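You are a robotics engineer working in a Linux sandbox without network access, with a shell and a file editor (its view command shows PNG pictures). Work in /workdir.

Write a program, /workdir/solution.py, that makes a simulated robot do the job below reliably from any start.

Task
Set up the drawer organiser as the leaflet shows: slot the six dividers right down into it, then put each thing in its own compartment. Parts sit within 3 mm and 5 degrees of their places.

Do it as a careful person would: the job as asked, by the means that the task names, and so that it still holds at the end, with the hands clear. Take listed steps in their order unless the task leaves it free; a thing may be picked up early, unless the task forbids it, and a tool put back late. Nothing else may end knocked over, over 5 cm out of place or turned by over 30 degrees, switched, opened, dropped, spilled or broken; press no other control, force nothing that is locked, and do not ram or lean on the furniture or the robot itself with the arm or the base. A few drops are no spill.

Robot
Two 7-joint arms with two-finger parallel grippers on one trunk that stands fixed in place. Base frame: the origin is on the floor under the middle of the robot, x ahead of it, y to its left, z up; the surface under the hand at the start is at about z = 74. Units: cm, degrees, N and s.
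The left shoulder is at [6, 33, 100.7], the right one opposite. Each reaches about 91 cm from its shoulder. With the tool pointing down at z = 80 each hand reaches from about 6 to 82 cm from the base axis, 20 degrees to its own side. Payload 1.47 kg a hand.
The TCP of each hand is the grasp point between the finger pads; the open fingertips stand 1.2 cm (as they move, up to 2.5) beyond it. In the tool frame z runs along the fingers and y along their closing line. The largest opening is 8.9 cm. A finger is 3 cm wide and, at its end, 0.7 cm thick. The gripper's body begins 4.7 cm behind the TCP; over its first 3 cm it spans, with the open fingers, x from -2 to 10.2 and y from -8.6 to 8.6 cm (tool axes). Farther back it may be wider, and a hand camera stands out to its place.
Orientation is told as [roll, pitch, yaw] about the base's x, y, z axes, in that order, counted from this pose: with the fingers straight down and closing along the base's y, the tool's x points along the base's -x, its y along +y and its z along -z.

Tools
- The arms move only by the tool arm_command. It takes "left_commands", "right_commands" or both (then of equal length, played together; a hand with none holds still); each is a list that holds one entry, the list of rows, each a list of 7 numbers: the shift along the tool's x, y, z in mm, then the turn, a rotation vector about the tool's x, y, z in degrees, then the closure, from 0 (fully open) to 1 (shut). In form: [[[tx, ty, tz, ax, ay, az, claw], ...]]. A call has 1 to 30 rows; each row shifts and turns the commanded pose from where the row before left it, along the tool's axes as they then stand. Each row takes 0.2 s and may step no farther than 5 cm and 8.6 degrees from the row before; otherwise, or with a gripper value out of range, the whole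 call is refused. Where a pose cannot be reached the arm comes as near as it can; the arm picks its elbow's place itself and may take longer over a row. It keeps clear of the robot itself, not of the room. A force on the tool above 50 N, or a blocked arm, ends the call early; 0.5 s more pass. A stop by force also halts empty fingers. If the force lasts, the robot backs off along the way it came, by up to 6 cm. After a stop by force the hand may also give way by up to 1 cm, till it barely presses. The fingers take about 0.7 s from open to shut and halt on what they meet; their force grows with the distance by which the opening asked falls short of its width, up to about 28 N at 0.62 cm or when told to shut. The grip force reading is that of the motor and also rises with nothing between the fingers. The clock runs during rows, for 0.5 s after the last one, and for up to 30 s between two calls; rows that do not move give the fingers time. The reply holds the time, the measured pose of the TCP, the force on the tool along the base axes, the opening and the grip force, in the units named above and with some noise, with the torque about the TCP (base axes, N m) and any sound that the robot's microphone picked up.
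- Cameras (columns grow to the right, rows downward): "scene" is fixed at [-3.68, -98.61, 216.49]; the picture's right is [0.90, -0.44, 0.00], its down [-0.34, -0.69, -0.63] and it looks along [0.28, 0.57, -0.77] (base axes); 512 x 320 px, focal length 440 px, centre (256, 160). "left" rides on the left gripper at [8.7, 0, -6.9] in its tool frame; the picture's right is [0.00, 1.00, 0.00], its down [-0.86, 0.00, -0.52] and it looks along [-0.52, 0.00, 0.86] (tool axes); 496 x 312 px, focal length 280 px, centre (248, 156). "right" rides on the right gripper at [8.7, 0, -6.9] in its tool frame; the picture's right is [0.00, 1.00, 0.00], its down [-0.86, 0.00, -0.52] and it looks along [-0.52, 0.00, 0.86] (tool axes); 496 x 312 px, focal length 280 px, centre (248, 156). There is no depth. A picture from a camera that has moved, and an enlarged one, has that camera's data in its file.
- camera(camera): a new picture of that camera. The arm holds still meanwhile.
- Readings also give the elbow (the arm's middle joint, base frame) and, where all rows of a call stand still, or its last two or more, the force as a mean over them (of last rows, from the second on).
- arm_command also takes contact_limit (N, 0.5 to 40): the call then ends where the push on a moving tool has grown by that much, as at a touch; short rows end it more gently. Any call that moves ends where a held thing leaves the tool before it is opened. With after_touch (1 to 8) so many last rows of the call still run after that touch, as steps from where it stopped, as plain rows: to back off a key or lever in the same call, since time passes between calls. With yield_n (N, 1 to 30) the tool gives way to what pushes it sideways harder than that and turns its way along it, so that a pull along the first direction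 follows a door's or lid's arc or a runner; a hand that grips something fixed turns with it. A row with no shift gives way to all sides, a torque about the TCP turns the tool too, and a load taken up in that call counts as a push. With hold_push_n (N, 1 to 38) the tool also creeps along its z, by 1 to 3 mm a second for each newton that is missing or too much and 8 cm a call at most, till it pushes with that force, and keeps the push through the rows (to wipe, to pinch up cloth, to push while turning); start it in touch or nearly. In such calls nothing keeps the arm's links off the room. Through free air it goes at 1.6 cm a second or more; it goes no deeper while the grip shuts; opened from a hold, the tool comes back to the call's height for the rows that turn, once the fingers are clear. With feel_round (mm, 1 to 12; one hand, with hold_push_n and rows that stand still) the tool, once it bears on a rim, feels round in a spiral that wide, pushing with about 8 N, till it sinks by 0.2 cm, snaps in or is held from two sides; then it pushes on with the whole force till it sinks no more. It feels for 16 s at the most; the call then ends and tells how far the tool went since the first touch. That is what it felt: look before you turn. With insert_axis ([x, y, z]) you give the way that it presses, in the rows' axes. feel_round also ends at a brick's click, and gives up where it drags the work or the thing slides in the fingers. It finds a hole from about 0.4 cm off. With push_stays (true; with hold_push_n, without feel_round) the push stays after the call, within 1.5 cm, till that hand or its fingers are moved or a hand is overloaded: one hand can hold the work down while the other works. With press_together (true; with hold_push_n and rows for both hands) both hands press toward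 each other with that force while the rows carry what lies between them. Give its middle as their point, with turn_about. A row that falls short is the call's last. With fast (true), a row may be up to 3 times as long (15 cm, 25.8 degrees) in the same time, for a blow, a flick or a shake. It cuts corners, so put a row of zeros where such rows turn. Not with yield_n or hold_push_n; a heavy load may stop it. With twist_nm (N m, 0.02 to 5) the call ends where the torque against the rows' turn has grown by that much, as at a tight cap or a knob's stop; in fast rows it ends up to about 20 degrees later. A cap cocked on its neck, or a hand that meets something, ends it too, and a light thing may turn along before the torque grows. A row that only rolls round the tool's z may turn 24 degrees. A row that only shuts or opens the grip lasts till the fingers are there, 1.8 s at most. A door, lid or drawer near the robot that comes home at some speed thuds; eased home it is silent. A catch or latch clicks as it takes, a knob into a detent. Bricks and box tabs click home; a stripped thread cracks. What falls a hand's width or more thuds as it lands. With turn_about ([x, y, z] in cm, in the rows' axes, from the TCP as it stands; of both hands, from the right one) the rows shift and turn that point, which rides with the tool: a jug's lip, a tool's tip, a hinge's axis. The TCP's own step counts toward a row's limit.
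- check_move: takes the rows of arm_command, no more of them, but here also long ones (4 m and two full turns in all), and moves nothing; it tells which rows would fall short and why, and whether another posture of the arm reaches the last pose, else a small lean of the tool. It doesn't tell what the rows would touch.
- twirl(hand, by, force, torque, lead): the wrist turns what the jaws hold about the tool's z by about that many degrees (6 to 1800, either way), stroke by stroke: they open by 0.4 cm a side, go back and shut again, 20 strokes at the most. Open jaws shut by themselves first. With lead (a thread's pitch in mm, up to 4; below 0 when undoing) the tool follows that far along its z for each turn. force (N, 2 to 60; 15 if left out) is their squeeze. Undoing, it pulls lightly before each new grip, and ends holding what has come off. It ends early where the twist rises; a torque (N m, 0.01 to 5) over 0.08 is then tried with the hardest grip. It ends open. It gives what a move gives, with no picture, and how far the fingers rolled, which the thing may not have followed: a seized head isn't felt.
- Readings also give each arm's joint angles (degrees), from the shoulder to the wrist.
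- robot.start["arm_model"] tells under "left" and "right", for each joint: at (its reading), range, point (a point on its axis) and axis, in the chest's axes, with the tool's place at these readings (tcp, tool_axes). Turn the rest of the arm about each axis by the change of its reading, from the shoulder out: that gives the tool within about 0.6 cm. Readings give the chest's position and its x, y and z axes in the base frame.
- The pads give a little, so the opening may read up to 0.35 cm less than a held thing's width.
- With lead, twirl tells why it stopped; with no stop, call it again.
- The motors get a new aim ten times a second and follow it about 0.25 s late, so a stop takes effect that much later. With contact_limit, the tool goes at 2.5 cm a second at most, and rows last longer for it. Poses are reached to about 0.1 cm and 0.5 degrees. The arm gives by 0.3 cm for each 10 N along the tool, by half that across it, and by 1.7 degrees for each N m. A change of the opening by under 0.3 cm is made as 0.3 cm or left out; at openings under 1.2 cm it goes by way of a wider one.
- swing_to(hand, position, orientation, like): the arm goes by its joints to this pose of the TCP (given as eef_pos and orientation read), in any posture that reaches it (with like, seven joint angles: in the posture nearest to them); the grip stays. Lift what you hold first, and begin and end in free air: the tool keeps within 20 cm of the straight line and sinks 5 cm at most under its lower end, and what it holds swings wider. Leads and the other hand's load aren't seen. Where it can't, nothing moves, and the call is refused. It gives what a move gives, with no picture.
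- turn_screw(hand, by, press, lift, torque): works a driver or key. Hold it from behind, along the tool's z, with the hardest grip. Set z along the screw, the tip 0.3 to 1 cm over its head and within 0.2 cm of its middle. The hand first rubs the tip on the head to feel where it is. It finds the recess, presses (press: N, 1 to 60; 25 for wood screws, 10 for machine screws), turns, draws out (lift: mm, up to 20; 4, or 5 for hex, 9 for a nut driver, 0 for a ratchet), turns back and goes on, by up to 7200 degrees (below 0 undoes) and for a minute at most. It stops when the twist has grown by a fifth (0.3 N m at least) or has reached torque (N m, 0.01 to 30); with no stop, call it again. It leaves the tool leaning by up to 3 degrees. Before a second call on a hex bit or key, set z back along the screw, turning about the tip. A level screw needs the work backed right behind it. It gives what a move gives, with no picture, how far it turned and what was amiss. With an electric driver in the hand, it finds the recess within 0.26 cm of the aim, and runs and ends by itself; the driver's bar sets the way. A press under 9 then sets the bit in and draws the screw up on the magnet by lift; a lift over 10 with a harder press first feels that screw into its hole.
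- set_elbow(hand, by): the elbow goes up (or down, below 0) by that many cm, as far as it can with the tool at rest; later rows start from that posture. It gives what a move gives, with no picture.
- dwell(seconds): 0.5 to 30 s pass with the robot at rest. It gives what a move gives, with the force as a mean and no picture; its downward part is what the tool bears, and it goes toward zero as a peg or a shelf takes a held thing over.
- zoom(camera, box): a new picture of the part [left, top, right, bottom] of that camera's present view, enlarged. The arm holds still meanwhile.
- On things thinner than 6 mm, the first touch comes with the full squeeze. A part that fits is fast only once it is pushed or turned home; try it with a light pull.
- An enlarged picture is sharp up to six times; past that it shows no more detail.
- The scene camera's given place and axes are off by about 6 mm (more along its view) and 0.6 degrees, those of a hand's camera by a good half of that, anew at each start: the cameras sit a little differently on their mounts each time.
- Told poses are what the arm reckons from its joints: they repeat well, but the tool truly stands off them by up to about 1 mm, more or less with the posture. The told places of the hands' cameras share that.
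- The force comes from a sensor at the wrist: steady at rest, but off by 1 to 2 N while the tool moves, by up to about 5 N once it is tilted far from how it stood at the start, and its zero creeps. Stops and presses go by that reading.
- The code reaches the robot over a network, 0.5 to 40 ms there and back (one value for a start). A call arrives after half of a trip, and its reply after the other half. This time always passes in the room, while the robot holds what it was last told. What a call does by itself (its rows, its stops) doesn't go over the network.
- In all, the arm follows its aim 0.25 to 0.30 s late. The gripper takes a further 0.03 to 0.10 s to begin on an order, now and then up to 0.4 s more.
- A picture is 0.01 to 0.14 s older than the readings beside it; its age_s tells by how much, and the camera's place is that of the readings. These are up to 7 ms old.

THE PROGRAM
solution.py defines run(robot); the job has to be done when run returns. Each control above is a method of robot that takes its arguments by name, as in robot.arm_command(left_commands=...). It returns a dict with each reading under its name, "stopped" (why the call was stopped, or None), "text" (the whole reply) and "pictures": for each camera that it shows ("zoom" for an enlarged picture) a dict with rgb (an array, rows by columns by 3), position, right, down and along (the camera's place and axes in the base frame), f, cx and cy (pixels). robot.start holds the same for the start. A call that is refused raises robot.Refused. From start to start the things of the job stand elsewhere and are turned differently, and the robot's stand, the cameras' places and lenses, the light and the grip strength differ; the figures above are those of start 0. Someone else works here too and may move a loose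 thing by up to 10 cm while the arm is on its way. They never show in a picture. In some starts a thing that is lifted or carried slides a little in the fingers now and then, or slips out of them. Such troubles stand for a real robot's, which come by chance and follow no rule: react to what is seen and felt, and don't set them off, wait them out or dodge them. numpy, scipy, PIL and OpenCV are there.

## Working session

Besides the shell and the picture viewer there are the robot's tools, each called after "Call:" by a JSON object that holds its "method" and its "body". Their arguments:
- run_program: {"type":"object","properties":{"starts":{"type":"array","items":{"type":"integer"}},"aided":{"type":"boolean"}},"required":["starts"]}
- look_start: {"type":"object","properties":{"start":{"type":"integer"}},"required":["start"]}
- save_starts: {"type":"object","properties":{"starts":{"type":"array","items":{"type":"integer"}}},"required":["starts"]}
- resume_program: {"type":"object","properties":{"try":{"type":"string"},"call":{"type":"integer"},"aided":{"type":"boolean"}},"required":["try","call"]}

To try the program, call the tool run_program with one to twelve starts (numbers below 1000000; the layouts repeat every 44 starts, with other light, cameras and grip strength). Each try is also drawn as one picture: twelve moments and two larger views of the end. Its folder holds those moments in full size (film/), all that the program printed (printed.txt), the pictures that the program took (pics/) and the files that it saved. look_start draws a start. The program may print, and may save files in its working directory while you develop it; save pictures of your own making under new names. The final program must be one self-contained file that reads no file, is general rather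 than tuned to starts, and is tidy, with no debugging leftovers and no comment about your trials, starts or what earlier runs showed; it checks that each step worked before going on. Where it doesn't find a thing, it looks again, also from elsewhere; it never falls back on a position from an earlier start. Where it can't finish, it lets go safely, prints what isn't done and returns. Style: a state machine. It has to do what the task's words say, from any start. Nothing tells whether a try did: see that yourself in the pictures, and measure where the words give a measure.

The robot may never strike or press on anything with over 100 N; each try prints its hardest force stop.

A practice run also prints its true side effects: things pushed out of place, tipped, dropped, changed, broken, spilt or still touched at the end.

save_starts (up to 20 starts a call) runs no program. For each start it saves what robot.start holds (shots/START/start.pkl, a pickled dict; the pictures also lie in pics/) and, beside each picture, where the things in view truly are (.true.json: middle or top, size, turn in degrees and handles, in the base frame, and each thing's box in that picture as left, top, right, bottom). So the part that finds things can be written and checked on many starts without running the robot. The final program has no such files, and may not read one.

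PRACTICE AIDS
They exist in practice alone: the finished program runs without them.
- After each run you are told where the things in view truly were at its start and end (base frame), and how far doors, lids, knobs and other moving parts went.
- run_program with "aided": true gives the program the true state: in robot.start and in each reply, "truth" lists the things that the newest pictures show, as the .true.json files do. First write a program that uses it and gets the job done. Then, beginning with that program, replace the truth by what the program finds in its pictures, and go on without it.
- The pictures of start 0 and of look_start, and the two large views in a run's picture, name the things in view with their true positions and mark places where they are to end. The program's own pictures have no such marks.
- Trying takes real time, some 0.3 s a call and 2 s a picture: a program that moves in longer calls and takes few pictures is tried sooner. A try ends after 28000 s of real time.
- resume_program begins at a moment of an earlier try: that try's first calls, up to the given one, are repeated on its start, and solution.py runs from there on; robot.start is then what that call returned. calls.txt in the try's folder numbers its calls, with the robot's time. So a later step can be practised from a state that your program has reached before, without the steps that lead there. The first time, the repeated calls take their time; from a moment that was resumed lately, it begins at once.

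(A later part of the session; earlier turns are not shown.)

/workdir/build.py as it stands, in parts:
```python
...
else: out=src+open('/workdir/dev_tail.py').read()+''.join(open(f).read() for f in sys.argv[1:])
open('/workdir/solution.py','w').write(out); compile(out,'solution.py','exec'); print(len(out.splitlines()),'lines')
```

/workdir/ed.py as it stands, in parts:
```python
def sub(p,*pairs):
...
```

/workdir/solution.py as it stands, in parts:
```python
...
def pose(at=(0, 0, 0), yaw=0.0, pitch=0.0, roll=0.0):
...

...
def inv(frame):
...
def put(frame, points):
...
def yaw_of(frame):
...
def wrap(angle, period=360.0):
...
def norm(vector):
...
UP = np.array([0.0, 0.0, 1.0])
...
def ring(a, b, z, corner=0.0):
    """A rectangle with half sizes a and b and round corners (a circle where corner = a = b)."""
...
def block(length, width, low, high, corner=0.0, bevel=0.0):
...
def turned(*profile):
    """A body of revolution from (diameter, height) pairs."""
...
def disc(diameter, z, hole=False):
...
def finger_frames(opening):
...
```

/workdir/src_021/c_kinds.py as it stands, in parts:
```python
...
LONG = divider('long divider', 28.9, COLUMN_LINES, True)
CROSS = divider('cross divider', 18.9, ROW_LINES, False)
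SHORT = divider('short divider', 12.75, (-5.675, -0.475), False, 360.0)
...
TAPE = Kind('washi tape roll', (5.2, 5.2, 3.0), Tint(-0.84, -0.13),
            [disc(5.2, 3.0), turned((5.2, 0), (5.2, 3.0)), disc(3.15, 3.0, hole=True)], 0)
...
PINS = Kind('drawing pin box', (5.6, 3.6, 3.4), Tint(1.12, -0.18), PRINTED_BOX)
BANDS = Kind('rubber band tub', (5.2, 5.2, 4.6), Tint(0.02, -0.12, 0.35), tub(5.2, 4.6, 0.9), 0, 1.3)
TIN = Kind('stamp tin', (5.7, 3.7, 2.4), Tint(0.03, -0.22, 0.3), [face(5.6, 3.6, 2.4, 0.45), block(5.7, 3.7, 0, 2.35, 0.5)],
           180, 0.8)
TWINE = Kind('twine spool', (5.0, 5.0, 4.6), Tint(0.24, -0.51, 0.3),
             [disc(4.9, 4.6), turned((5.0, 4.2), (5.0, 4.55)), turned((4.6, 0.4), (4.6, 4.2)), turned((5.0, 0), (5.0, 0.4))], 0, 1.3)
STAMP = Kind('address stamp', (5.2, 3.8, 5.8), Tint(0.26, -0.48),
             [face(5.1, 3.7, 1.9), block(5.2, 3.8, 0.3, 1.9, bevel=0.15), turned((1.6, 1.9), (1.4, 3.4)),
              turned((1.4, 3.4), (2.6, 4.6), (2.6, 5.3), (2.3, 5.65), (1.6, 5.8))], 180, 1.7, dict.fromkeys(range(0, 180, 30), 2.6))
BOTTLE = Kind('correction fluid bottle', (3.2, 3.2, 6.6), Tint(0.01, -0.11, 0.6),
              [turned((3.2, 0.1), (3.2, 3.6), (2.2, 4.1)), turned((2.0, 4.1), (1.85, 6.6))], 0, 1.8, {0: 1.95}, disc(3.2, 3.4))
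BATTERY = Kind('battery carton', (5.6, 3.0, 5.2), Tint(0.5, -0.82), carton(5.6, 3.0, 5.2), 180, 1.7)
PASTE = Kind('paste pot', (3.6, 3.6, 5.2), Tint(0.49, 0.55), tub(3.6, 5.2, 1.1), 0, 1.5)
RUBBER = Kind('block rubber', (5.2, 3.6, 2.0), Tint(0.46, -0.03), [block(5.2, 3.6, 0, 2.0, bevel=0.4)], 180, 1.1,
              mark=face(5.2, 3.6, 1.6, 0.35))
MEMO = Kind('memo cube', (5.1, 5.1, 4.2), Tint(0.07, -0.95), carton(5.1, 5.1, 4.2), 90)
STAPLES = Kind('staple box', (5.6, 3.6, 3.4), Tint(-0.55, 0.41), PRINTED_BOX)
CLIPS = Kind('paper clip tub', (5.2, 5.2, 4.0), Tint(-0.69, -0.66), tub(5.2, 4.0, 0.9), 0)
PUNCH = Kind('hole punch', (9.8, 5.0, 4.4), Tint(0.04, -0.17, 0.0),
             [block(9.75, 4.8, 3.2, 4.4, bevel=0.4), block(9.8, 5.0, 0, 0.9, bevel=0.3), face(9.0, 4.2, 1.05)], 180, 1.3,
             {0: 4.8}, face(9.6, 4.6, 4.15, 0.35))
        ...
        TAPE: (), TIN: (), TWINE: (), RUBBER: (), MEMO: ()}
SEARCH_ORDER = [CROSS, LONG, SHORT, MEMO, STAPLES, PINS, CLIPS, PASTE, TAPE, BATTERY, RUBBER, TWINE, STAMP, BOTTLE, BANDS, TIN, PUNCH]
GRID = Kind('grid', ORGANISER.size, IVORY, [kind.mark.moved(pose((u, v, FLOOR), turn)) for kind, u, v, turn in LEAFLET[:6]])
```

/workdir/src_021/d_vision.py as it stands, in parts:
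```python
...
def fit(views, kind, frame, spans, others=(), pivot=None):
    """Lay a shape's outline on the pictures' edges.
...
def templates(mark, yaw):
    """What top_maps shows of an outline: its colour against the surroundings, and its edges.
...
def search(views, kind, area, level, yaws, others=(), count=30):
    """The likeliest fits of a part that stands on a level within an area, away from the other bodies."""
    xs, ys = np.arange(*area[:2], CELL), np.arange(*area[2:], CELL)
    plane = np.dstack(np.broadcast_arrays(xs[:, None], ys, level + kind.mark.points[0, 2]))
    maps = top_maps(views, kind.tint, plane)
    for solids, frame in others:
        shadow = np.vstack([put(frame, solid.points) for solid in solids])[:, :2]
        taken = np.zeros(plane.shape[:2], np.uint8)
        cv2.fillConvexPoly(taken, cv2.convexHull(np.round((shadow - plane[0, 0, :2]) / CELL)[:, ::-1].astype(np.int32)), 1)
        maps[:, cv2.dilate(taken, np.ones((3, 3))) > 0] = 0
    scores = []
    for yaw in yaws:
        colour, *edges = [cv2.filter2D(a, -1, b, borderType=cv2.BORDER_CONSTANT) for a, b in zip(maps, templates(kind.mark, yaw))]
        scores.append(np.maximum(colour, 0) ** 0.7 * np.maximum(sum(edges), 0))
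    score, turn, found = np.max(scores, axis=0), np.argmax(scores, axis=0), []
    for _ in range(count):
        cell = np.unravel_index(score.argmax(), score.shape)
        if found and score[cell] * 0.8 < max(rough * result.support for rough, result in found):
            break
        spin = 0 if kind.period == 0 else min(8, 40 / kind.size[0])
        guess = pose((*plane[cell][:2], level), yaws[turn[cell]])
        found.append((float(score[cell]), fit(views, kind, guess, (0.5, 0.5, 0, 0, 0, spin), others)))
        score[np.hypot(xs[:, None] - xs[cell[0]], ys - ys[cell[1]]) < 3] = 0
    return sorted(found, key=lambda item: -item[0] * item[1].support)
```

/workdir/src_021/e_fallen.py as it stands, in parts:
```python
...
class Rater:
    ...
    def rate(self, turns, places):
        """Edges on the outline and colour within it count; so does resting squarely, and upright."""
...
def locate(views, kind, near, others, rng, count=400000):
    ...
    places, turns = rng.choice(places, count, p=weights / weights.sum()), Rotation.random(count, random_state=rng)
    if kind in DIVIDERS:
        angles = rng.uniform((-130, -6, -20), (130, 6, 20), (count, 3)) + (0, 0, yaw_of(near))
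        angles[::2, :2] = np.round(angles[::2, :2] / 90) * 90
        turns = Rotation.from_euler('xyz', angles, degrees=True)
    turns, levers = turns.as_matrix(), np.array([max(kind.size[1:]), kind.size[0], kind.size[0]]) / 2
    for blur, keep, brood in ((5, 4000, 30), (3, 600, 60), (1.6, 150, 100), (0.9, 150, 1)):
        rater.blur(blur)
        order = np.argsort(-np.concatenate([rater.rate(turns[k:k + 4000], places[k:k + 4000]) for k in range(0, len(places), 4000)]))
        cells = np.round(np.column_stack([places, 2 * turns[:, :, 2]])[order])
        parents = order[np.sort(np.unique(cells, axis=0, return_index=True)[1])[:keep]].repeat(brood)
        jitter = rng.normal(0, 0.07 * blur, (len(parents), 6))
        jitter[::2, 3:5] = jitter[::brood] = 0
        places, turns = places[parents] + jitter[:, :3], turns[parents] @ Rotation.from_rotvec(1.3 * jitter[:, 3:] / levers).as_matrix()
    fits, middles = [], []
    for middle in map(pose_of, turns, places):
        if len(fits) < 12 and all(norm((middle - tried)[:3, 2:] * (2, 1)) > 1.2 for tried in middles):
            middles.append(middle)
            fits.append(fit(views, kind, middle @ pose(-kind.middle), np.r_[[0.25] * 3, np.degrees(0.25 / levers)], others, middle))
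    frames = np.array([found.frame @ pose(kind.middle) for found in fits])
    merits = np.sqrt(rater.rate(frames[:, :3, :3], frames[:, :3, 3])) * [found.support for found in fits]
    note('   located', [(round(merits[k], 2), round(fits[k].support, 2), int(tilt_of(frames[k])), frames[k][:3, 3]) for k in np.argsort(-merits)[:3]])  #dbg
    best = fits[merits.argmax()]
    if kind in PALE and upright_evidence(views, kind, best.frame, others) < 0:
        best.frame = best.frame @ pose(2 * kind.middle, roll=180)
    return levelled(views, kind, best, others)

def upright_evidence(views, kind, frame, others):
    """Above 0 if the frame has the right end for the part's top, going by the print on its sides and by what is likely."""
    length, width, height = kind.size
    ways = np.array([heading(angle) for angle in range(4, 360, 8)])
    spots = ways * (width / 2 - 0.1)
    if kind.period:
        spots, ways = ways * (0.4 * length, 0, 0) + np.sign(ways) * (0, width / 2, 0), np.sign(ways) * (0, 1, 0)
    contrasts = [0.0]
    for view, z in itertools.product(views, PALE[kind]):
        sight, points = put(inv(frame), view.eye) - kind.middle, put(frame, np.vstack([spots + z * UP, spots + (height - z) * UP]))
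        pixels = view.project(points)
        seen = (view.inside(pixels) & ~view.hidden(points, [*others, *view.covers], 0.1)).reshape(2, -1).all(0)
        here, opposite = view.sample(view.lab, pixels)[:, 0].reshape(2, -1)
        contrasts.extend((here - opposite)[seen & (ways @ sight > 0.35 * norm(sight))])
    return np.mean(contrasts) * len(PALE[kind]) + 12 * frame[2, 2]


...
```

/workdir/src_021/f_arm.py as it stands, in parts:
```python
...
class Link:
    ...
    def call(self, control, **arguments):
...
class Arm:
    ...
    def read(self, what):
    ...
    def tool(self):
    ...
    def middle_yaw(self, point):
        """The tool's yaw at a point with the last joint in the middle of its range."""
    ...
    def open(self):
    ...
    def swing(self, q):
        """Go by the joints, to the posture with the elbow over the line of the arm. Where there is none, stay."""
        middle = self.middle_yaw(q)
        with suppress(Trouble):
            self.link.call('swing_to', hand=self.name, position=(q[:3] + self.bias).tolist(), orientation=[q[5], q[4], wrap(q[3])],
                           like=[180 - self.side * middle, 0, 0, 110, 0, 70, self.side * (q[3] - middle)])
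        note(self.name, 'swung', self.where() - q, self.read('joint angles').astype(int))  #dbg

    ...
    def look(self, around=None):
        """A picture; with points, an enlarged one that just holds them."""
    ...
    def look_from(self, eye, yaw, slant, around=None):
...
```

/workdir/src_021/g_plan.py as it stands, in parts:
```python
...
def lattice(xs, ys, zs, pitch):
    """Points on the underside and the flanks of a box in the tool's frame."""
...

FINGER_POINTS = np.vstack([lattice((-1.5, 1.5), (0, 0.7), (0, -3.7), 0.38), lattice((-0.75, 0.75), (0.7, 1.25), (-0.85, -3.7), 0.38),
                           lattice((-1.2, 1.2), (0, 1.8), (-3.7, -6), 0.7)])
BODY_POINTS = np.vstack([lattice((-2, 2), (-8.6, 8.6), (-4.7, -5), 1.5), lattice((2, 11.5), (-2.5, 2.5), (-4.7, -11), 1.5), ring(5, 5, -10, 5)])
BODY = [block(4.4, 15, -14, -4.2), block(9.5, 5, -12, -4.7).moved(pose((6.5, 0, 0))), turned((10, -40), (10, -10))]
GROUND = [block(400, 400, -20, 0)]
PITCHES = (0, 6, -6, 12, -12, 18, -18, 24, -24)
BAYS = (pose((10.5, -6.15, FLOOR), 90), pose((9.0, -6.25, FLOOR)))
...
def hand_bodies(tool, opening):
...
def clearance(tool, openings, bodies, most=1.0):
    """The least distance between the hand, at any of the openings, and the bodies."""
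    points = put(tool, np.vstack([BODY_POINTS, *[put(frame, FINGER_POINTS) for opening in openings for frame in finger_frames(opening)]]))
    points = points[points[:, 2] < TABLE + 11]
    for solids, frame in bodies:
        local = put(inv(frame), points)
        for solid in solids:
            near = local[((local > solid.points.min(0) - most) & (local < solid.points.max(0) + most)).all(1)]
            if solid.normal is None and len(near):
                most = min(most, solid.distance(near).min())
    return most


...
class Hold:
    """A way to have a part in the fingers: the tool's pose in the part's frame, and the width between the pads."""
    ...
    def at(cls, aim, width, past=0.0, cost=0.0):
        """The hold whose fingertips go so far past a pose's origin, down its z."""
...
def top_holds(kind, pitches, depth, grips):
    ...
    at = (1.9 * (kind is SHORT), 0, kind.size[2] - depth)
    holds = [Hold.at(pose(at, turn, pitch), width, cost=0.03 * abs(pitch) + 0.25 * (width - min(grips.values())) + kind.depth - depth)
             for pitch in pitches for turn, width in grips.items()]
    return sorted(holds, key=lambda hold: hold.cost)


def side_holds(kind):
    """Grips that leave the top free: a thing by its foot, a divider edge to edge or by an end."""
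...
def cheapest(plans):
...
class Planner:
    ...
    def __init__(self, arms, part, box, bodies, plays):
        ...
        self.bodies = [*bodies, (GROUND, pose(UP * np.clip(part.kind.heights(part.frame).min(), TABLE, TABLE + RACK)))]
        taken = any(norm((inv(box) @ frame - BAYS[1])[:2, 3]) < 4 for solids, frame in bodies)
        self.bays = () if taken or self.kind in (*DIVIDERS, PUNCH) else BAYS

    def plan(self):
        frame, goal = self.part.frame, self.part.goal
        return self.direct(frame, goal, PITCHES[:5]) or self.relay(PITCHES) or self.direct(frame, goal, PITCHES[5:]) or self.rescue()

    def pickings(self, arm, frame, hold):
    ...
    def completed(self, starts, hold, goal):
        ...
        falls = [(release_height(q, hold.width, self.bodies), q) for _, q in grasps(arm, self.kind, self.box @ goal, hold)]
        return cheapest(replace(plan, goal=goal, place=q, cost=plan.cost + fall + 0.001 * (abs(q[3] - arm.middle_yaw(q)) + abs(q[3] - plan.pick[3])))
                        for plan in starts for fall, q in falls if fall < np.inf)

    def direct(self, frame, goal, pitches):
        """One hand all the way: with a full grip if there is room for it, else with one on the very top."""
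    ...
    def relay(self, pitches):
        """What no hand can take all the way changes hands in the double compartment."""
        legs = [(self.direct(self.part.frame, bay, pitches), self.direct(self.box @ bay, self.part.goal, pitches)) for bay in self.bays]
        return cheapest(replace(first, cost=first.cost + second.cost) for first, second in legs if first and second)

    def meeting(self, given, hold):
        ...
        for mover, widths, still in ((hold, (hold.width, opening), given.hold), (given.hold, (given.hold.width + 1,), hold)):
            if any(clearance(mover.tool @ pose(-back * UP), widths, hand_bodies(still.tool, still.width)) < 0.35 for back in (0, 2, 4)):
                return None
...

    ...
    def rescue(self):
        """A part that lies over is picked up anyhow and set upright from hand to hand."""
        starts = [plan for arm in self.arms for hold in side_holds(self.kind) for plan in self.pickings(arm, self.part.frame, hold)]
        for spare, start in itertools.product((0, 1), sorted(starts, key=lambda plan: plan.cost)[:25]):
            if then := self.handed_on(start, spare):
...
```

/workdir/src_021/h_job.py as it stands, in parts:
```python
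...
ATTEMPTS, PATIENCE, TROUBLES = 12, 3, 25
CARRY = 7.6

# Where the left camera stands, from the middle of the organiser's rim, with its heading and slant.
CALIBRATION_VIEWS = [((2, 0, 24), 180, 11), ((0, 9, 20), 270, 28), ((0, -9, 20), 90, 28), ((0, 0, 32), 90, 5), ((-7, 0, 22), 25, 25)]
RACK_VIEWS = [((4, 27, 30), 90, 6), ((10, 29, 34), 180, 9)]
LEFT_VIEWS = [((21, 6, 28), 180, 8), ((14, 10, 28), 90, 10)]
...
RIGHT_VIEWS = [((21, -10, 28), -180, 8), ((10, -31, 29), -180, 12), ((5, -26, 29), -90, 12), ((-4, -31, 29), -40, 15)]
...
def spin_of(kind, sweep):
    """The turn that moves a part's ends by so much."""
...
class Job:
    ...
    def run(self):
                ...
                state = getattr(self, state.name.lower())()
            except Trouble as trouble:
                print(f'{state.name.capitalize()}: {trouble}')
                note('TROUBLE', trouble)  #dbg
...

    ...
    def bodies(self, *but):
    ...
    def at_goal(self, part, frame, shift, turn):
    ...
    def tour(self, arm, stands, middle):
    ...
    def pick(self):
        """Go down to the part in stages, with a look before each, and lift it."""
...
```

```bash
cd /workdir && sed -n 1290,1712p solution.py
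```

```text
        if not found.good():
            raise Trouble('the organiser is not where it was')
        self.move_box(found.frame)

    def track_grid(self, views, *more):
        things = [(solids, frame) for solids, frame in self.bodies() if not any(solids is kind.solids for kind in DIVIDERS)]
        self.track_box(views, GRID, [*things, *more])

    def search_box(self):
        for eye in ((52, 8, 120), (44, 0, 125), (58, 18, 120)):
            views = self.tour(self.left, [(eye, 180, 5)], np.zeros(3))
            score, found = search(views, ORGANISER, (20, 85, -40, 50), TABLE, np.arange(-120, -59, 2))[0]
            if score > 0.3 and found.good(0.3):
                return found.frame
        raise Trouble('the organiser is not to be seen')

    def search_parts(self, views, parts, area, mask):
        """Look for each of the parts in the views; the plainest ones first, so that they rule out their places."""
        for part in parts:
            part.forget()
        for part in sorted(parts, key=lambda part: SEARCH_ORDER.index(part.kind)):
            kind = part.kind
            level, yaws = (RACK, np.arange(-10, 11)) if kind in DIVIDERS else (TRAY, np.arange(0, kind.period or 1, 10))
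            score, found = search(views, kind, area, TABLE + level, yaws, mask + self.bodies()[1:])[0]
            if score > (0.1 if kind is PUNCH else 0.18) and found.good(0.1 if kind is LONG else 0.3):
                part.frame = found.frame

    def search_around(self, part, middle):
        """Search a part together with the other loose ones of its sort: dividers on the left, things all round."""
        (x, y, _), mask = self.rim(), [(ORGANISER.solids, self.box)]
        loose = [other for other in self.parts if not other.placed and (other.kind in DIVIDERS) == (part.kind in DIVIDERS)]
        if part.kind in DIVIDERS:
            self.search_parts(self.tour(self.left, RACK_VIEWS, middle), loose, (x - 22, x + 32, y + 13, y + 50), mask)
            return
        views, area = self.tour(self.left, LEFT_VIEWS, middle) + self.tour(self.right, RIGHT_VIEWS, middle), (x - 22, x + 32, y - 56, y + 28)
        self.search_parts(views, loose, area, mask)
        if part.frame is None:
            self.search_parts(views + self.tour(self.right, ORGANISER_VIEWS, middle), [part], area, [])

    def search_fallen(self, part, shift, support):
        """Search a part in any pose, round where it was last."""
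        near = pose(shift) @ part.last
        middle = np.r_[put(near, part.kind.middle)[:2], TABLE + 2.5]
        arm = min(self.arms, key=lambda arm: norm(arm.shoulder - middle))
        self.other(arm).park()
        arm.open()
        found = locate(arm.look_round(middle), part.kind, pose(middle, yaw_of(near)), self.bodies(part), self.rng)
        if found.good(support):
            part.frame = found.frame

    def look_along(self, part):
        """From the side a divider shows its ends and notches. The short one's middle notch lies toward its notched end."""
        kind = part.kind
        view = self.left.look_from(put(part.frame, (0, 0, 19)) + (0, 14, 0), 270, 38, put(part.frame, block(kind.size[0] + 5, 1, 0, 3).points))
        found = fit([view], kind, part.frame, (2.5 if kind is LONG else 0.4, 0.3, 0, 0, 0, 1), self.bodies(part))
        if not found.good(0.35):
            raise Trouble(f'the {kind.name} is not where it was')
        part.frame = found.frame
        if kind is SHORT:
            side = np.sign(put(inv(found.frame), view.eye)[1]) * SHEET / 2
            spots = put(found.frame, [(x, side, 0.8) for x in (-0.475, 0.475, -1.6, 1.6)])
            colours = view.sample(cv2.blur(view.lab, (3, 3)), view.project(spots))
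            notched, plain = np.linalg.norm(colours[:2] - colours[2:].mean(0), axis=1)
            part.frame = found.frame @ pose(yaw=0 if notched > plain else 180)

    def look_down_on(self, arm, part):
        """Measure where a thing stands in the organiser, from straight above it."""
        kind, middle = part.kind, put(part.frame, (0, 0, 3))
        yaw = arm.where()[3] if norm((arm.where()[:3] - middle)[:2]) < 5 else arm.middle_yaw(middle)
        arm.open()
        view = arm.look_from(middle + 19 * UP - 3 * heading(yaw), yaw, 9)
        self.track_grid([view])
        tries = [fit([view], kind, part.frame, (reach, reach, 0, 0, 0, spin_of(kind, 0.6 * reach)), self.bodies(part)) for reach in (0.3, 0.9)]
        found = max(tries, key=lambda found: found.support)
        if not found.good():
            raise Trouble(f'the {kind.name} is not in its compartment')
        part.frame = found.frame
        part.placed = self.at_goal(part, found.frame, min(0.17 + 0.015 * part.attempts, 0.26), min(2.6 + 0.2 * part.attempts, 4))

    # ------------------------------------------------------------ the states

    def survey(self):
        """Find the organiser, and with it learn how each camera sits on its hand."""
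        for arm in self.arms:
            arm.move(at_least(arm.where(), HIGH), arm.rest)
        self.box = self.search_box()
        boxes = []
        for arm in self.arms[::-1]:
            stands = [((x, y * arm.side, z), yaw * arm.side, slant) for (x, y, z), yaw, slant in CALIBRATION_VIEWS]
            arm.mount_error, found = calibrate(self.tour(arm, stands, self.rim()), self.box)
            if not found.good(0.7):
                raise Trouble('the organiser does not show clearly')
            self.box = found.frame
            boxes.append(found.frame)
        middle = (boxes[0][:3, 3] + boxes[1][:3, 3]) / 2
        self.box = pose((*middle[:2], TABLE), (yaw_of(boxes[0]) + yaw_of(boxes[1])) / 2)
        for arm, box in zip(self.arms[::-1], boxes):
            arm.bias = box[:3, 3] - self.box[:3, 3]
        self.surveyed = True
        return State.CHOOSE

    def choose(self):
        """Take the leaflet's next part. A thing that keeps failing waits till the others are out of its way."""
        waiting = [part for part in self.parts if not part.placed]
        needed_first = [part for part in waiting[:1] if part.kind in DIVIDERS]
        choices = [part for part in needed_first or waiting if part.attempts < ATTEMPTS and part.troubles < 2 * PATIENCE]
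        if not choices:
            return State.FINISH if self.inspected or needed_first else State.INSPECT
        self.part, self.inspected = min(choices, key=lambda part: part.troubles // PATIENCE), False
        self.part.attempts += 1
        return State.FIND

    def find(self):
        """Search the part if its place is not known. One that was touched may have fallen, any other may have been moved."""
        part = self.part
        if part.frame is None and part.touched:
            self.search_fallen(part, (0, 0, 0), 0.5)
        for shift in SEARCH_SHIFTS:
            if part.frame is None:
                self.search_around(part, self.rim() + shift)
        for shift in ROLLS:
            if part.frame is None and part.last is not None:
                self.search_fallen(part, shift, 0.5 if any(shift) else 0.3)
        if part.frame is None:
            raise Trouble(f'the {part.kind.name} is not to be seen')
        if part.kind in (LONG, SHORT) and part.stands_on(RACK) and not self.inside(part.frame):
            self.look_along(part)
        return State.DECIDE

    def decide(self):
        """Choose a hand and a grip."""
        part = self.part
        if part.kind not in DIVIDERS and part.stands_on(FLOOR) and self.at_goal(part, part.frame, 1.2, 25):
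            return State.NUDGE
        plans = (Planner(self.arms, part, self.box, self.bodies(part), plays).plan() for plays in (ROOMY, TIGHT))
        self.plan = next(filter(None, plans), None)
        if self.plan is None:
            raise Trouble(f'there is no way to grip the {part.kind.name}')
        self.arm = self.plan.arm
        return State.PICK

    def aim(self):
        """Look at the part from where the hand is and correct the grip. Tells whether the plan still holds."""
        part, plan, kind = self.part, self.plan, self.part.kind
        spans = (0.3 if kind in DIVIDERS else 1.0, 1.0, 0, 0, 0, spin_of(kind, 0.5))
        found = fit([self.arm.look()], kind, part.frame, spans, self.bodies(part), pose(put(part.frame, kind.middle), yaw_of(part.frame)))
        shift, turn = norm((found.frame - part.frame)[:3, 3]), yaw_of(found.frame @ inv(part.frame))
        if not found.good(0.15 if shift < 0.2 else 0.4):
            raise Trouble(f'the {kind.name} is not where it was')
        part.frame = found.frame
        plan.pick = coordinates(part.frame @ plan.hold.tool, plan.pick[3])
        return shift < 0.4 and abs(turn) < 5

    def make_way(self):
        """The idle hand keeps out of the way; where a divider is to be slotted, its camera watches from the side."""
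        if self.part.kind in DIVIDERS and self.plan.then is None:
            yaw = 62 if self.part.kind is LONG else 80
            self.right.stand(self.rim() - 31 * heading(yaw) + 21 * UP, yaw - 360, 55)
        else:
            self.other(self.arm).park()

    def pick(self):
        """Go down to the part in stages, with a look before each, and lift it."""
        part, plan, arm = self.part, self.plan, self.arm
        depth = part.kind.heights(part.frame).max() - put(tool_pose(plan.pick), tip_of(plan.hold.width) * UP)[2]
        high = max(SAFE - plan.pick[2], depth + 2.5)
        self.make_way()
        arm.grip(plan.opening)
        arm.fly(backed(plan.pick, high))
        if not self.aim():
            return State.CHOOSE
        arm.go(backed(plan.pick, high), backed(plan.pick, depth + 1.5), limit=8)
        if not self.aim():
            arm.go(backed(plan.pick, high))
            return State.CHOOSE
        part.misses.append(plan.pick)
        self.close_on(arm, backed(plan.pick, depth + 1.5), plan.pick, plan.hold.width)
        part.misses.pop()
        part.forget()
        self.held = squared(arm.tool(), tool_pose(plan.pick)) @ inv(plan.hold.tool)
        arm.rise(1.5)
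        return self.onward()

    def close_on(self, arm, before, grip, width):
        kind, self.part.touched = self.part.kind, True
        arm.go(before, grip, step=0.5, limit=6)
        arm.settle(grip)
        arm.grip(width - 1.0)
        if not width - min(width / 2, 0.55) < arm.opening() < width + 0.3:
            raise Trouble(f'the fingers did not close on the {kind.name}')

    def onward(self):
        return State.HAND_OVER if self.plan.then else State.SLOT if self.part.kind in DIVIDERS else State.PLACE

    def carry(self, target):
        """Take what the hand holds over everything else."""
        lowest = self.part.kind.heights(self.arm.tool() @ self.held).min()
        self.arm.travel(target, max(target[2], self.arm.where()[2] + TABLE + CARRY - lowest), step=2.5)

    def take_over(self, plan):
        """The other hand goes to the offered part in stages, with a look before each, and grips it."""
        giver, taker, grip, kind = self.arm, plan.arm, plan.pick, self.part.kind
        taker.grip(plan.opening)
        taker.fly(withdrawn(grip, 12))
        tries = []
        for back in (8, 4):
            taker.go(withdrawn(grip, back), step=1.5, limit=8)
            view = taker.look()
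            view.covers += hand_bodies(giver.tool(), giver.opening())
            tries.append(fit([view], kind, giver.tool() @ self.held, (0.8, 0.25, 0.8, 1.5, 5, 1.5), pivot=giver.tool()))
            found = max(tries, key=lambda found: found.support + 0.15 * (found is tries[-1]))
            if not found.good(0.2):
                raise Trouble(f'the {kind.name} is not to be seen in the fingers')
            self.held, grip = inv(giver.tool()) @ found.frame, coordinates(found.frame @ plan.hold.tool, grip[3])
        self.close_on(taker, withdrawn(grip, 4), grip, plan.hold.width)
        self.arm, self.plan, self.held = taker, plan, squared(taker.tool(), tool_pose(grip)) @ inv(plan.hold.tool)

    def hand_over(self):
        """Pass the part to the other hand. Whichever hand is without it afterwards backs away."""
        self.carry(self.plan.then.offer)
        try:
            self.take_over(self.plan.then)
        finally:
            self.other(self.arm).back_away()
        self.make_way()
        return self.onward()

    def side_view(self, *more):
        """A picture from the right camera, brought into line with the left by the organiser's rim."""
        view = self.right.look(put(self.box, block(31, 21, 0, 8).points))
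        view.covers += hand_bodies(self.left.tool(), self.left.opening())
        box = fit([view], ORGANISER, self.box, (0.8, 0.8, 0, 0, 0, 2), more)
        if not box.good():
            raise Trouble('the organiser is not where it was')
        view.shift(self.box @ inv(box.frame))
        return view

    def watch(self):
        """See where the organiser stands and how the divider lies in the fingers."""
        arm, kind = self.left, self.part.kind
        frame = arm.tool() @ self.held
        own = arm.look()
        self.track_box([own], ORGANISER, [(kind.solids, frame)])
        side = self.side_view((kind.solids, frame))
        tries = [fit([side], kind, frame, spans, pivot=arm.tool()) for spans in ((0.5, 0, 0.5, 0, 2, 0), (1.5, 0, 1.8, 0, 8, 0))]
        found = max(tries, key=lambda found: found.support)
        both = fit([side, own], kind, found.frame, (0.2, 0, 0.2, 0, 0.5, 0), pivot=arm.tool())
        if not found.good(0.3):
            raise Trouble(f'the {kind.name} is not to be seen in the fingers')
        self.held = inv(arm.tool()) @ both.frame

    def feed(self, seat):
        """Lower the divider step by step. Gives None once it is down, else the moment about the grip that held it up."""
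        arm = self.left
        arm.go(raised(seat, 3.7), step=0.5)
        arm.settle(raised(seat, 3.7), 0.03, 0.2, 5)
        force, moment = arm.read('contact_force'), arm.read('moment')
        for height in (2.7, 2.2, 1.6, 1.0, 0.35):
            arm.move(raised(arm.where(), seat[2] + height - arm.where()[2]), step=0.3, limit=8)
            push, tip = (arm.read('contact_force') - force)[2], (arm.read('moment') - moment) @ arm.tool()[:3, 1]
            if push > 4 or (push > 1.5 and abs(tip) > 0.22):
                return tip
        arm.press(2.5, force, 5, 0.2)
        return None

    def slot(self):
        """Put a divider into its slots. An end that catches on the rim is moved inward, then to either side."""
        part, arm = self.part, self.left
        self.carry(raised(self.plan.place, CARRY))
        arm.go(raised(self.plan.place, 4.4))
        inward = 0.0
        for across in (0, 0, 0, 0.13, -0.13, 0, 0.2, -0.2):
            self.watch()
            seat = bring(part.kind, arm.tool() @ self.held, self.box @ part.goal, arm.where())
            seat[:3] += pose(yaw=seat[3] + 180)[:3, :3] @ (inward, across, 0)
            tip = self.feed(seat)
            if tip is None:
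                break
            inward = float(np.clip(inward - 0.1 * np.sign(tip), -0.2, 0.2)) if across == 0 else 0.0
            arm.rise(seat[2] + 4.4 - arm.where()[2])
        else:
            raise Trouble(f'the {part.kind.name} does not go into its slots')
        self.held, part.frame = None, self.box @ part.goal
        arm.let_go(1.6)
        return State.CHECK

    def release_pose(self, view):
        """Where to open the fingers, allowing for how far the thing has slid down in them."""
        kind, frame = self.part.kind, view.tool @ self.held
        width, bodies = self.plan.hold.width, self.bodies(self.part)
        found = fit([view], kind, frame, (0.15, 0.1, 1.0, 0, 3, 0), bodies, pose(put(view.tool, (0, 0, 1.5)), yaw_of(view.tool)))
        slide = max(0.0, (frame - found.frame)[2, 3] - 0.1)
        place = raised(bring(kind, frame, self.box @ self.plan.goal, self.arm.where()), slide)
        height = min(release_height(place, width, bodies), release_height(place, width, bodies, 0.03) + 0.2)
        if not found.good(0.2):
            raise Trouble(f'the {kind.name} is not to be seen in the fingers')
        if height == np.inf:
            raise Trouble(f'there is no room to set the {kind.name} down')
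        return raised(place, height)

    def place(self):
        part, plan, arm = self.part, self.plan, self.arm
        self.carry(raised(plan.place, CARRY))
        view = arm.look()
        self.track_grid([view], (part.kind.solids, view.tool @ self.held))
        target = self.release_pose(view)
        above = at_least(target, plan.place[2] + 4.6)
        arm.go(raised(target, arm.where()[2] - target[2]), above, step=1.5, limit=6)
        arm.settle(above)
        arm.go(raised(target, 0.4), step=0.4, limit=5)
        target = self.release_pose(arm.look())
        if not arm.move(target, step=0.2, limit=4):
            arm.settle(target)
        self.held, part.frame = None, self.box @ plan.goal
        arm.let_go(plan.hold.width + 0.6)
        return State.CHECK

    def check(self):
        """See that a divider is right down, or that a thing stands in the middle of its compartment."""
        part, kind = self.part, self.part.kind
        if kind not in DIVIDERS:
            self.look_down_on(self.arm, part)
            return State.CHOOSE
        view = self.side_view()
        tries = [fit([view], kind, part.frame, spans, self.bodies(part)) for spans in ((0, 0, 0.3, 0, 1, 0), (0.3, 0, 2.0, 0, 8, 0))]
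        found = tries[0] if tries[0].good(0.6) else max(tries, key=lambda found: found.support)
        ends = put(inv(part.frame) @ found.frame, [(side * kind.size[0] / 2, 0, 0) for side in (-1, 1)])
        if not found.good():
            raise Trouble(f'the {kind.name} is not in its slots')
        part.placed = ends[:, 2].max() < 0.25
        if not part.placed:
            part.frame = found.frame
        return State.CHOOSE

    def nudge(self):
        """Slide a thing to its place: in a grip if it stands out above the rim, else with the fingertips on its top."""
        part, kind, bodies = self.part, self.part.kind, self.bodies(self.part)
        depth = min(kind.depth, FLOOR + kind.size[2] - ORGANISER.size[2] - 0.25)
        gripped = depth > 0.5
        depth, grips, play = (depth, kind.grips, 0.9) if gripped else (0.0, {90: 3.5 if kind is TAPE else 2.5}, 0.0)
        obstacles = [body for body in bodies if gripped or body[0] is not WALLS]
        options = [(clearance(tool_pose(q), (hold.width, hold.width + play), obstacles, 0.4) - 0.02 * abs(q[4]) -
                    0.001 * abs(q[3] - arm.middle_yaw(q)), arm, hold.width, q)
                   for hold, arm in itertools.product(top_holds(kind, PITCHES[:5], depth, grips), self.arms)
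                   for _, q in grasps(arm, kind, part.frame, hold)]
        if not options:
            raise Trouble(f'the {kind.name} is out of reach')
        _, arm, width, touch = max(options, key=lambda option: option[0])
        self.arm = arm
        self.other(arm).park()
        arm.grip(width + play)
        arm.fly(at_least(touch, SAFE))
        arm.go(raised(touch, depth + 0.4), step=0.8, limit=6)
        arm.settle(raised(touch, depth + 0.4))
        if gripped:
            self.close_on(arm, raised(touch, depth + 0.4), touch, width)
        else:
            arm.press(2.5, arm.read('contact_force'), 8, 0.13)
        end = raised(bring(kind, part.frame, self.box @ part.goal, np.r_[touch[:2], arm.where()[2:]]), 0.15 * gripped)
        arm.move(end, step=0.2, limit=8)
        arm.settle(end, 0.05, 0.7, 3)
        part.frame = self.box @ part.goal
        arm.let_go(width + 0.7 * play)
        return State.CHECK

    def take_back(self):
        """Bring a part back to where it was picked up and lower it till it touches. A lost one lies a little way back."""
        arm, plan = self.arm, self.plan
        way_back = (plan.pick - arm.where())[:3] * (1, 1, 0)
        if arm.holds() and plan.offer is None and norm(way_back) > 1:
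            with suppress(Trouble):
                arm.travel(backed(plan.pick, CARRY), max(plan.pick[2] + CARRY, arm.where()[2]), step=2.5)
                arm.settle(backed(plan.pick, CARRY))
        if arm.holds():
            lowest = self.part.kind.heights(arm.tool() @ self.held).min()
            arm.move(backed(arm.where(), TABLE - lowest), step=0.5, limit=4)
            way_back *= 0
        self.part.last, self.held = pose(3 * way_back / max(3, norm(way_back))) @ arm.tool() @ self.held, None

    def empty_hands(self):
        if self.held is not None:
            self.take_back()
        for arm in self.arms:
            if arm.holds() or arm.where()[2] < SAFE - 0.5:
                arm.let_go(min(arm.opening() + 0.8, OPEN))

    def recover(self):
        """Empty the hands, then look again for the organiser and for all that is loose."""
        self.part.troubles += 1
        self.empty_hands()
        if not self.part.placed:
            self.part.forget()
        try:
            self.track_box(self.tour(self.left, CALIBRATION_VIEWS[:1], self.rim()), ORGANISER, [], 2.0)
        except Trouble:
            self.move_box(self.search_box())
            self.track_box(self.tour(self.left, CALIBRATION_VIEWS[:1], self.rim()), ORGANISER, [], 2.0)
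        return State.CHOOSE

    def inspect(self):
        """Look it all over once more, and look closely at whatever seems to have moved."""
        self.inspected = True
        views = self.tour(self.right, ORGANISER_VIEWS, self.rim())
        self.track_grid(views)
        for part in self.parts:
            if part.placed and part.kind not in DIVIDERS:
                found = fit(views, part.kind, part.frame, (0.4, 0.4, 0, 0, 0, spin_of(part.kind, 0.2)), self.bodies(part))
                if not found.good() or not self.at_goal(part, found.frame, 0.22, 3.5):
                    self.part, part.placed = part, False
                    self.arm = min(self.arms, key=lambda arm: norm(arm.shoulder - part.frame[:3, 3]))
                    self.other(self.arm).park()
                    self.look_down_on(self.arm, part)
        return State.CHOOSE

    def finish(self):
        self.empty_hands()
        for arm in self.arms:
            arm.park()
        return State.DONE


def run(robot):
    Job(robot).run()
```

```bash
cd /workdir && cat ed.py && awk 'length>128 {print FILENAME": "FNR": "length}' src/*.py && grep -n '#dbg' src/*.py | wc -l && tail -4 src/b_shapes.py | cat -A | cut -c1-60 && head -3 src/c_kinds.py | cat -A | cut -c1-60; tail -3 src/c_kinds.py | cat -A | cut -c1-60; head -3 src/d_vision.py | cat -A | cut -c1-60
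```

```text
def sub(p,*pairs):
    s=open(p).read()
    for a,b in pairs:
        assert s.count(a)==1,(p,a,s.count(a)); s=s.replace(a,b)
    open(p,'w').write(s)
def between(p,a,b,new):
    s=open(p).read(); assert s.count(a)==1,(a,s.count(a)); i=s.index(a); j=len(s) if b is None else s.index(b,i)
    open(p,'w').write(s[:i]+new+s[j:])
src/c_kinds.py: 73: 133
src/c_kinds.py: 76: 132
src/c_kinds.py: 103: 134
src/d_vision.py: 259: 130
src/e_fallen.py: 79: 133
src/e_fallen.py: 84: 136
src/e_fallen.py: 89: 132
src/e_fallen.py: 92: 156
src/e_fallen.py: 108: 131
src/f_arm.py: 129: 151
src/f_arm.py: 144: 159
src/f_arm.py: 189: 131
src/g_plan.py: 12: 133
src/g_plan.py: 14: 144
src/g_plan.py: 31: 138
src/g_plan.py: 62: 134
src/g_plan.py: 147: 133
src/g_plan.py: 163: 149
src/g_plan.py: 180: 136
src/g_plan.py: 199: 136
src/g_plan.py: 218: 132
src/h_job.py: 9: 133
src/h_job.py: 154: 167
src/h_job.py: 165: 141
src/h_job.py: 185: 143
src/h_job.py: 206: 143
src/h_job.py: 208: 250
src/h_job.py: 212: 129
src/h_job.py: 282: 138
src/h_job.py: 283: 161
src/h_job.py: 350: 138
src/h_job.py: 385: 129
src/h_job.py: 388: 194
src/h_job.py: 402: 147
src/h_job.py: 434: 129
src/h_job.py: 469: 133
src/h_job.py: 472: 138
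src/h_job.py: 556: 147
32
$
def finger_frames(opening):$
    return [pose((0, side * opening / 2, tip_of(opening)), y
$
$
$
# ----------------------------------------------------------
        TAPE: (), TIN: (), TWINE: (), RUBBER: (), MEMO: ()}$
SEARCH_ORDER = [CROSS, LONG, SHORT, MEMO, STAPLES, PINS, CLI
GRID = Kind('grid', ORGANISER.size, IVORY, [kind.mark.moved(
$
# ----------------------------------------------------------
$
```

```bash
cd /workdir && cat > tidy1.py <<'EOF'
from ed import *
import re,glob
sub('src/c_kinds.py',
("""             [disc(4.9, 4.6), turned((5.0, 4.2), (5.0, 4.55)), turned((4.6, 0.4), (4.6, 4.2)), turned((5.0, 0), (5.0, 0.4))], 0, 1.3)""",
"""             [disc(4.9, 4.6), turned((5.0, 4.2), (5.0, 4.55)), turned((4.6, 0.4), (4.6, 4.2)),
              turned((5.0, 0), (5.0, 0.4))], 0, 1.3)"""),
("""              turned((1.4, 3.4), (2.6, 4.6), (2.6, 5.3), (2.3, 5.65), (1.6, 5.8))], 180, 1.7, dict.fromkeys(range(0, 180, 30), 2.6))""",
"""              turned((1.4, 3.4), (2.6, 4.6), (2.6, 5.3), (2.3, 5.65), (1.6, 5.8))],
             180, 1.7, dict.fromkeys(range(0, 180, 30), 2.6))"""),
("""SEARCH_ORDER = [CROSS, LONG, SHORT, MEMO, STAPLES, PINS, CLIPS, PASTE, TAPE, BATTERY, RUBBER, TWINE, STAMP, BOTTLE, BANDS, TIN, PUNCH]""",
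"""SEARCH_ORDER = [CROSS, LONG, SHORT, MEMO, STAPLES, PINS, CLIPS, PASTE, TAPE, BATTERY, RUBBER, TWINE, STAMP, BOTTLE,
                BANDS, TIN, PUNCH]"""))
sub('src/d_vision.py',
("""        colour, *edges = [cv2.filter2D(a, -1, b, borderType=cv2.BORDER_CONSTANT) for a, b in zip(maps, templates(kind.mark, yaw))]""",
"""        colour, *edges = [cv2.filter2D(image, -1, template, borderType=cv2.BORDER_CONSTANT)
                          for image, template in zip(maps, templates(kind.mark, yaw))]"""))
sub('src/e_fallen.py',
("""        order = np.argsort(-np.concatenate([rater.rate(turns[k:k + 4000], places[k:k + 4000]) for k in range(0, len(places), 4000)]))""",
"""        ratings = [rater.rate(turns[k:k + 4000], places[k:k + 4000]) for k in range(0, len(places), 4000)]
        order = np.argsort(-np.concatenate(ratings))"""),
("""        places, turns = places[parents] + jitter[:, :3], turns[parents] @ Rotation.from_rotvec(1.3 * jitter[:, 3:] / levers).as_matrix()
    fits, middles = [], []""",
"""        places = places[parents] + jitter[:, :3]
        turns = turns[parents] @ Rotation.from_rotvec(1.3 * jitter[:, 3:] / levers).as_matrix()
    fits, middles, spans = [], [], np.r_[[0.25] * 3, np.degrees(0.25 / levers)]"""),
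("""middle @ pose(-kind.middle), np.r_[[0.25] * 3, np.degrees(0.25 / levers)], others, middle))""","""middle @ pose(-kind.middle), spans, others, middle))"""),
("""        sight, points = put(inv(frame), view.eye) - kind.middle, put(frame, np.vstack([spots + z * UP, spots + (height - z) * UP]))""",
"""        sight = put(inv(frame), view.eye) - kind.middle
        points = put(frame, np.vstack([spots + z * UP, spots + (height - z) * UP]))"""))
sub('src/f_arm.py',
("""            self.link.call('swing_to', hand=self.name, position=(q[:3] + self.bias).tolist(), orientation=[q[5], q[4], wrap(q[3])],
""","""            self.link.call('swing_to', hand=self.name, position=(q[:3] + self.bias).tolist(),
                           orientation=[q[5], q[4], wrap(q[3])],
"""))
sub('src/g_plan.py',
("""FINGER_POINTS = np.vstack([lattice((-1.5, 1.5), (0, 0.7), (0, -3.7), 0.38), lattice((-0.75, 0.75), (0.7, 1.25), (-0.85, -3.7), 0.38),
""","""FINGER_POINTS = np.vstack([lattice((-1.5, 1.5), (0, 0.7), (0, -3.7), 0.38),
                           lattice((-0.75, 0.75), (0.7, 1.25), (-0.85, -3.7), 0.38),
"""),
("""lattice((2, 11.5), (-2.5, 2.5), (-4.7, -11), 1.5), ring(5, 5, -10, 5)])""","""lattice((2, 11.5), (-2.5, 2.5), (-4.7, -11), 1.5),
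                         ring(5, 5, -10, 5)])"""),
("""    points = put(tool, np.vstack([BODY_POINTS, *[put(frame, FINGER_POINTS) for opening in openings for frame in finger_frames(opening)]]))""",
"""    fingers = [put(frame, FINGER_POINTS) for opening in openings for frame in finger_frames(opening)]
    points = put(tool, np.vstack([BODY_POINTS, *fingers]))"""),
("""    holds = [Hold.at(pose(at, turn, pitch), width, cost=0.03 * abs(pitch) + 0.25 * (width - min(grips.values())) + kind.depth - depth)
""","""    narrowest, shortfall = min(grips.values()), kind.depth - depth
    holds = [Hold.at(pose(at, turn, pitch), width, cost=0.03 * abs(pitch) + 0.25 * (width - narrowest) + shortfall)
"""),
("""        taken = any(norm((inv(box) @ frame - BAYS[1])[:2, 3]) < 4 for solids, frame in bodies)""",
"""        taken = any(norm((inv(box) @ frame - BAYS[1])[:2, 3]) < 4 for _, frame in bodies)"""),
("""        return self.direct(frame, goal, PITCHES[:5]) or self.relay(PITCHES) or self.direct(frame, goal, PITCHES[5:]) or self.rescue()""",
"""        return (self.direct(frame, goal, PITCHES[:5]) or self.relay(PITCHES) or self.direct(frame, goal, PITCHES[5:])
                or self.rescue())"""),
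("""        return cheapest(replace(plan, goal=goal, place=q, cost=plan.cost + fall + 0.001 * (abs(q[3] - arm.middle_yaw(q)) + abs(q[3] - plan.pick[3])))
""","""        return cheapest(replace(plan, goal=goal, place=q,
                                cost=plan.cost + fall + 0.001 * (abs(q[3] - arm.middle_yaw(q)) + abs(q[3] - plan.pick[3])))
"""),
("""        legs = [(self.direct(self.part.frame, bay, pitches), self.direct(self.box @ bay, self.part.goal, pitches)) for bay in self.bays]""",
"""        legs = [(self.direct(self.part.frame, bay, pitches), self.direct(self.box @ bay, self.part.goal, pitches))
                for bay in self.bays]"""),
("""            if any(clearance(mover.tool @ pose(-back * UP), widths, hand_bodies(still.tool, still.width)) < 0.35 for back in (0, 2, 4)):""",
"""            in_the_way = hand_bodies(still.tool, still.width)
            if any(clearance(mover.tool @ pose(-back * UP), widths, in_the_way) < 0.35 for back in (0, 2, 4)):"""),
("""        starts = [plan for arm in self.arms for hold in side_holds(self.kind) for plan in self.pickings(arm, self.part.frame, hold)]""",
"""        starts = [plan for arm in self.arms for hold in side_holds(self.kind)
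                  for plan in self.pickings(arm, self.part.frame, hold)]"""))
sub('src/h_job.py',
("""((0, 0, 32), 90, 5), ((-7, 0, 22), 25, 25)]""","""((0, 0, 32), 90, 5),
                     ((-7, 0, 22), 25, 25)]"""),
("""        views, area = self.tour(self.left, LEFT_VIEWS, middle) + self.tour(self.right, RIGHT_VIEWS, middle), (x - 22, x + 32, y - 56, y + 28)""",
"""        views = self.tour(self.left, LEFT_VIEWS, middle) + self.tour(self.right, RIGHT_VIEWS, middle)
        area = x - 22, x + 32, y - 56, y + 28"""),
("""        view = self.left.look_from(put(part.frame, (0, 0, 19)) + (0, 14, 0), 270, 38, put(part.frame, block(kind.size[0] + 5, 1, 0, 3).points))""",
"""        around = put(part.frame, block(kind.size[0] + 5, 1, 0, 3).points)
        view = self.left.look_from(put(part.frame, (0, 0, 19)) + (0, 14, 0), 270, 38, around)"""),
("""spin_of(kind, 0.6 * reach)), self.bodies(part)) for reach in (0.3, 0.9)]""","""spin_of(kind, 0.6 * reach)), self.bodies(part))
                 for reach in (0.3, 0.9)]"""),
("""        part.placed = self.at_goal(part, found.frame, min(0.17 + 0.015 * part.attempts, 0.26), min(2.6 + 0.2 * part.attempts, 4))""",
"""        shift, turn = min(0.17 + 0.015 * part.attempts, 0.26), min(2.6 + 0.2 * part.attempts, 4)
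        part.placed = self.at_goal(part, found.frame, shift, turn)"""),
("""        found = fit([self.arm.look()], kind, part.frame, spans, self.bodies(part), pose(put(part.frame, kind.middle), yaw_of(part.frame)))""",
"""        pivot = pose(put(part.frame, kind.middle), yaw_of(part.frame))
        found = fit([self.arm.look()], kind, part.frame, spans, self.bodies(part), pivot)"""),
("""pivot=arm.tool()) for spans in ((0.5, 0, 0.5, 0, 2, 0), (1.5, 0, 1.8, 0, 8, 0))]""","""pivot=arm.tool())
                 for spans in ((0.5, 0, 0.5, 0, 2, 0), (1.5, 0, 1.8, 0, 8, 0))]"""),
("""        found = fit([view], kind, frame, (0.15, 0.1, 1.0, 0, 3, 0), bodies, pose(put(view.tool, (0, 0, 1.5)), yaw_of(view.tool)))""",
"""        fingertips = pose(put(view.tool, (0, 0, 1.5)), yaw_of(view.tool))
        found = fit([view], kind, frame, (0.15, 0.1, 1.0, 0, 3, 0), bodies, fingertips)"""),
("""self.bodies(part)) for spans in ((0, 0, 0.3, 0, 1, 0), (0.3, 0, 2.0, 0, 8, 0))]""","""self.bodies(part))
                 for spans in ((0, 0, 0.3, 0, 1, 0), (0.3, 0, 2.0, 0, 8, 0))]"""))
for f in sorted(glob.glob('src/*.py')):
    s=open(f).read(); s=re.sub(r'\n{4,}','\n\n\n',s); open(f,'w').write(s)
EOF
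python tidy1.py && python build.py final && awk 'length>128 {print FNR": "length}' solution.py; python - <<'EOF'
import re
s=open('/workdir/solution.py').read()
for m in re.finditer(r'\n{4,}',s): print(s[:m.start()].count('\n')+1, repr(s[m.end():m.end()+50]))
for m in re.finditer(r'[^\n]\n\n# -{20,}',s): print('one blank', s[:m.start()].count('\n')+1)
EOF
for f in src/*.py; do echo $f; head -2 $f | cut -c1-30 | cat -A; tail -2 $f | cut -c1-30| cat -A; done
```

```text
1737 lines
158 '# ------------------------------------------------'
one blank 266
src/a_head.py
"""Set up the drawer organiser$
$
FINGERS_DOWN = np.diag([-1.0, $
$
src/b_shapes.py
$
# ----------------------------$
    return [pose((0, side * op$
$
src/c_kinds.py
$
$
                BANDS, TIN, PU$
GRID = Kind('grid', ORGANISER.$
src/d_vision.py
$
# ----------------------------$
        score[np.hypot(xs[:, N$
    return sorted(found, key=l$
src/e_calib.py
$
$
    note('calibrated', x[:6], $
    return x[:6], Fit(box @ po$
src/e_fallen.py
$
$
    flat = fit(views, kind, mi$
    return flat if flat.suppor$
src/f_arm.py
$
$
            views.append(self.$
        return views$
src/g_plan.py
$
$
                return replace$
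        return None$
src/h_job.py
$
$
def run(robot):$
    Job(robot).run()$
```

```bash
cd /workdir && python - <<'EOF'
from ed import *
s=open('src/b_shapes.py').read().rstrip('\n')+'\n'; open('src/b_shapes.py','w').write(s)
s=open('src/d_vision.py').read(); open('src/d_vision.py','w').write('\n'+s)
sub('src/h_job.py',("            except Trouble as trouble:\n                print(f'{state","            except (Trouble, *MISREADINGS) as trouble:\n                print(f'{state"),
("CARRY = 7.6\n","CARRY = 7.6\nMISREADINGS = (ValueError, IndexError, cv2.error)    # what a picture without the expected outline may raise\n"))
EOF
python build.py final && awk 'length>128 {print FNR": "length}' solution.py; python -m pyflakes solution.py 2>&1 | head; grep -n "dbg\|note(" solution.py; grep -n "MISREADINGS" -B2 -A4 solution.py; python -c "import solution; print('ok')"; cp -r src src_022
```

```text
1738 lines
python3.13: No module named pyflakes
1186-ATTEMPTS, PATIENCE, TROUBLES = 12, 3, 25
1187-CARRY = 7.6
1188:MISREADINGS = (ValueError, IndexError, cv2.error)    # what a picture without the expected outline may raise
1189-
1190-# Where the left camera stands, from the middle of the organiser's rim, with its heading and slant.
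1191-CALIBRATION_VIEWS = [((2, 0, 24), 180, 11), ((0, 9, 20), 270, 28), ((0, -9, 20), 90, 28), ((0, 0, 32), 90, 5),
1192-                     ((-7, 0, 22), 25, 25)]
--
1260-            try:
1261-                state = getattr(self, state.name.lower())()
1262:            except (Trouble, *MISREADINGS) as trouble:
1263-                print(f'{state.name.capitalize()}: {trouble}')
1264-                troubles += 1 if self.surveyed else 10
1265-                if state is State.FINISH:
1266-                    state = State.DONE
ok
```

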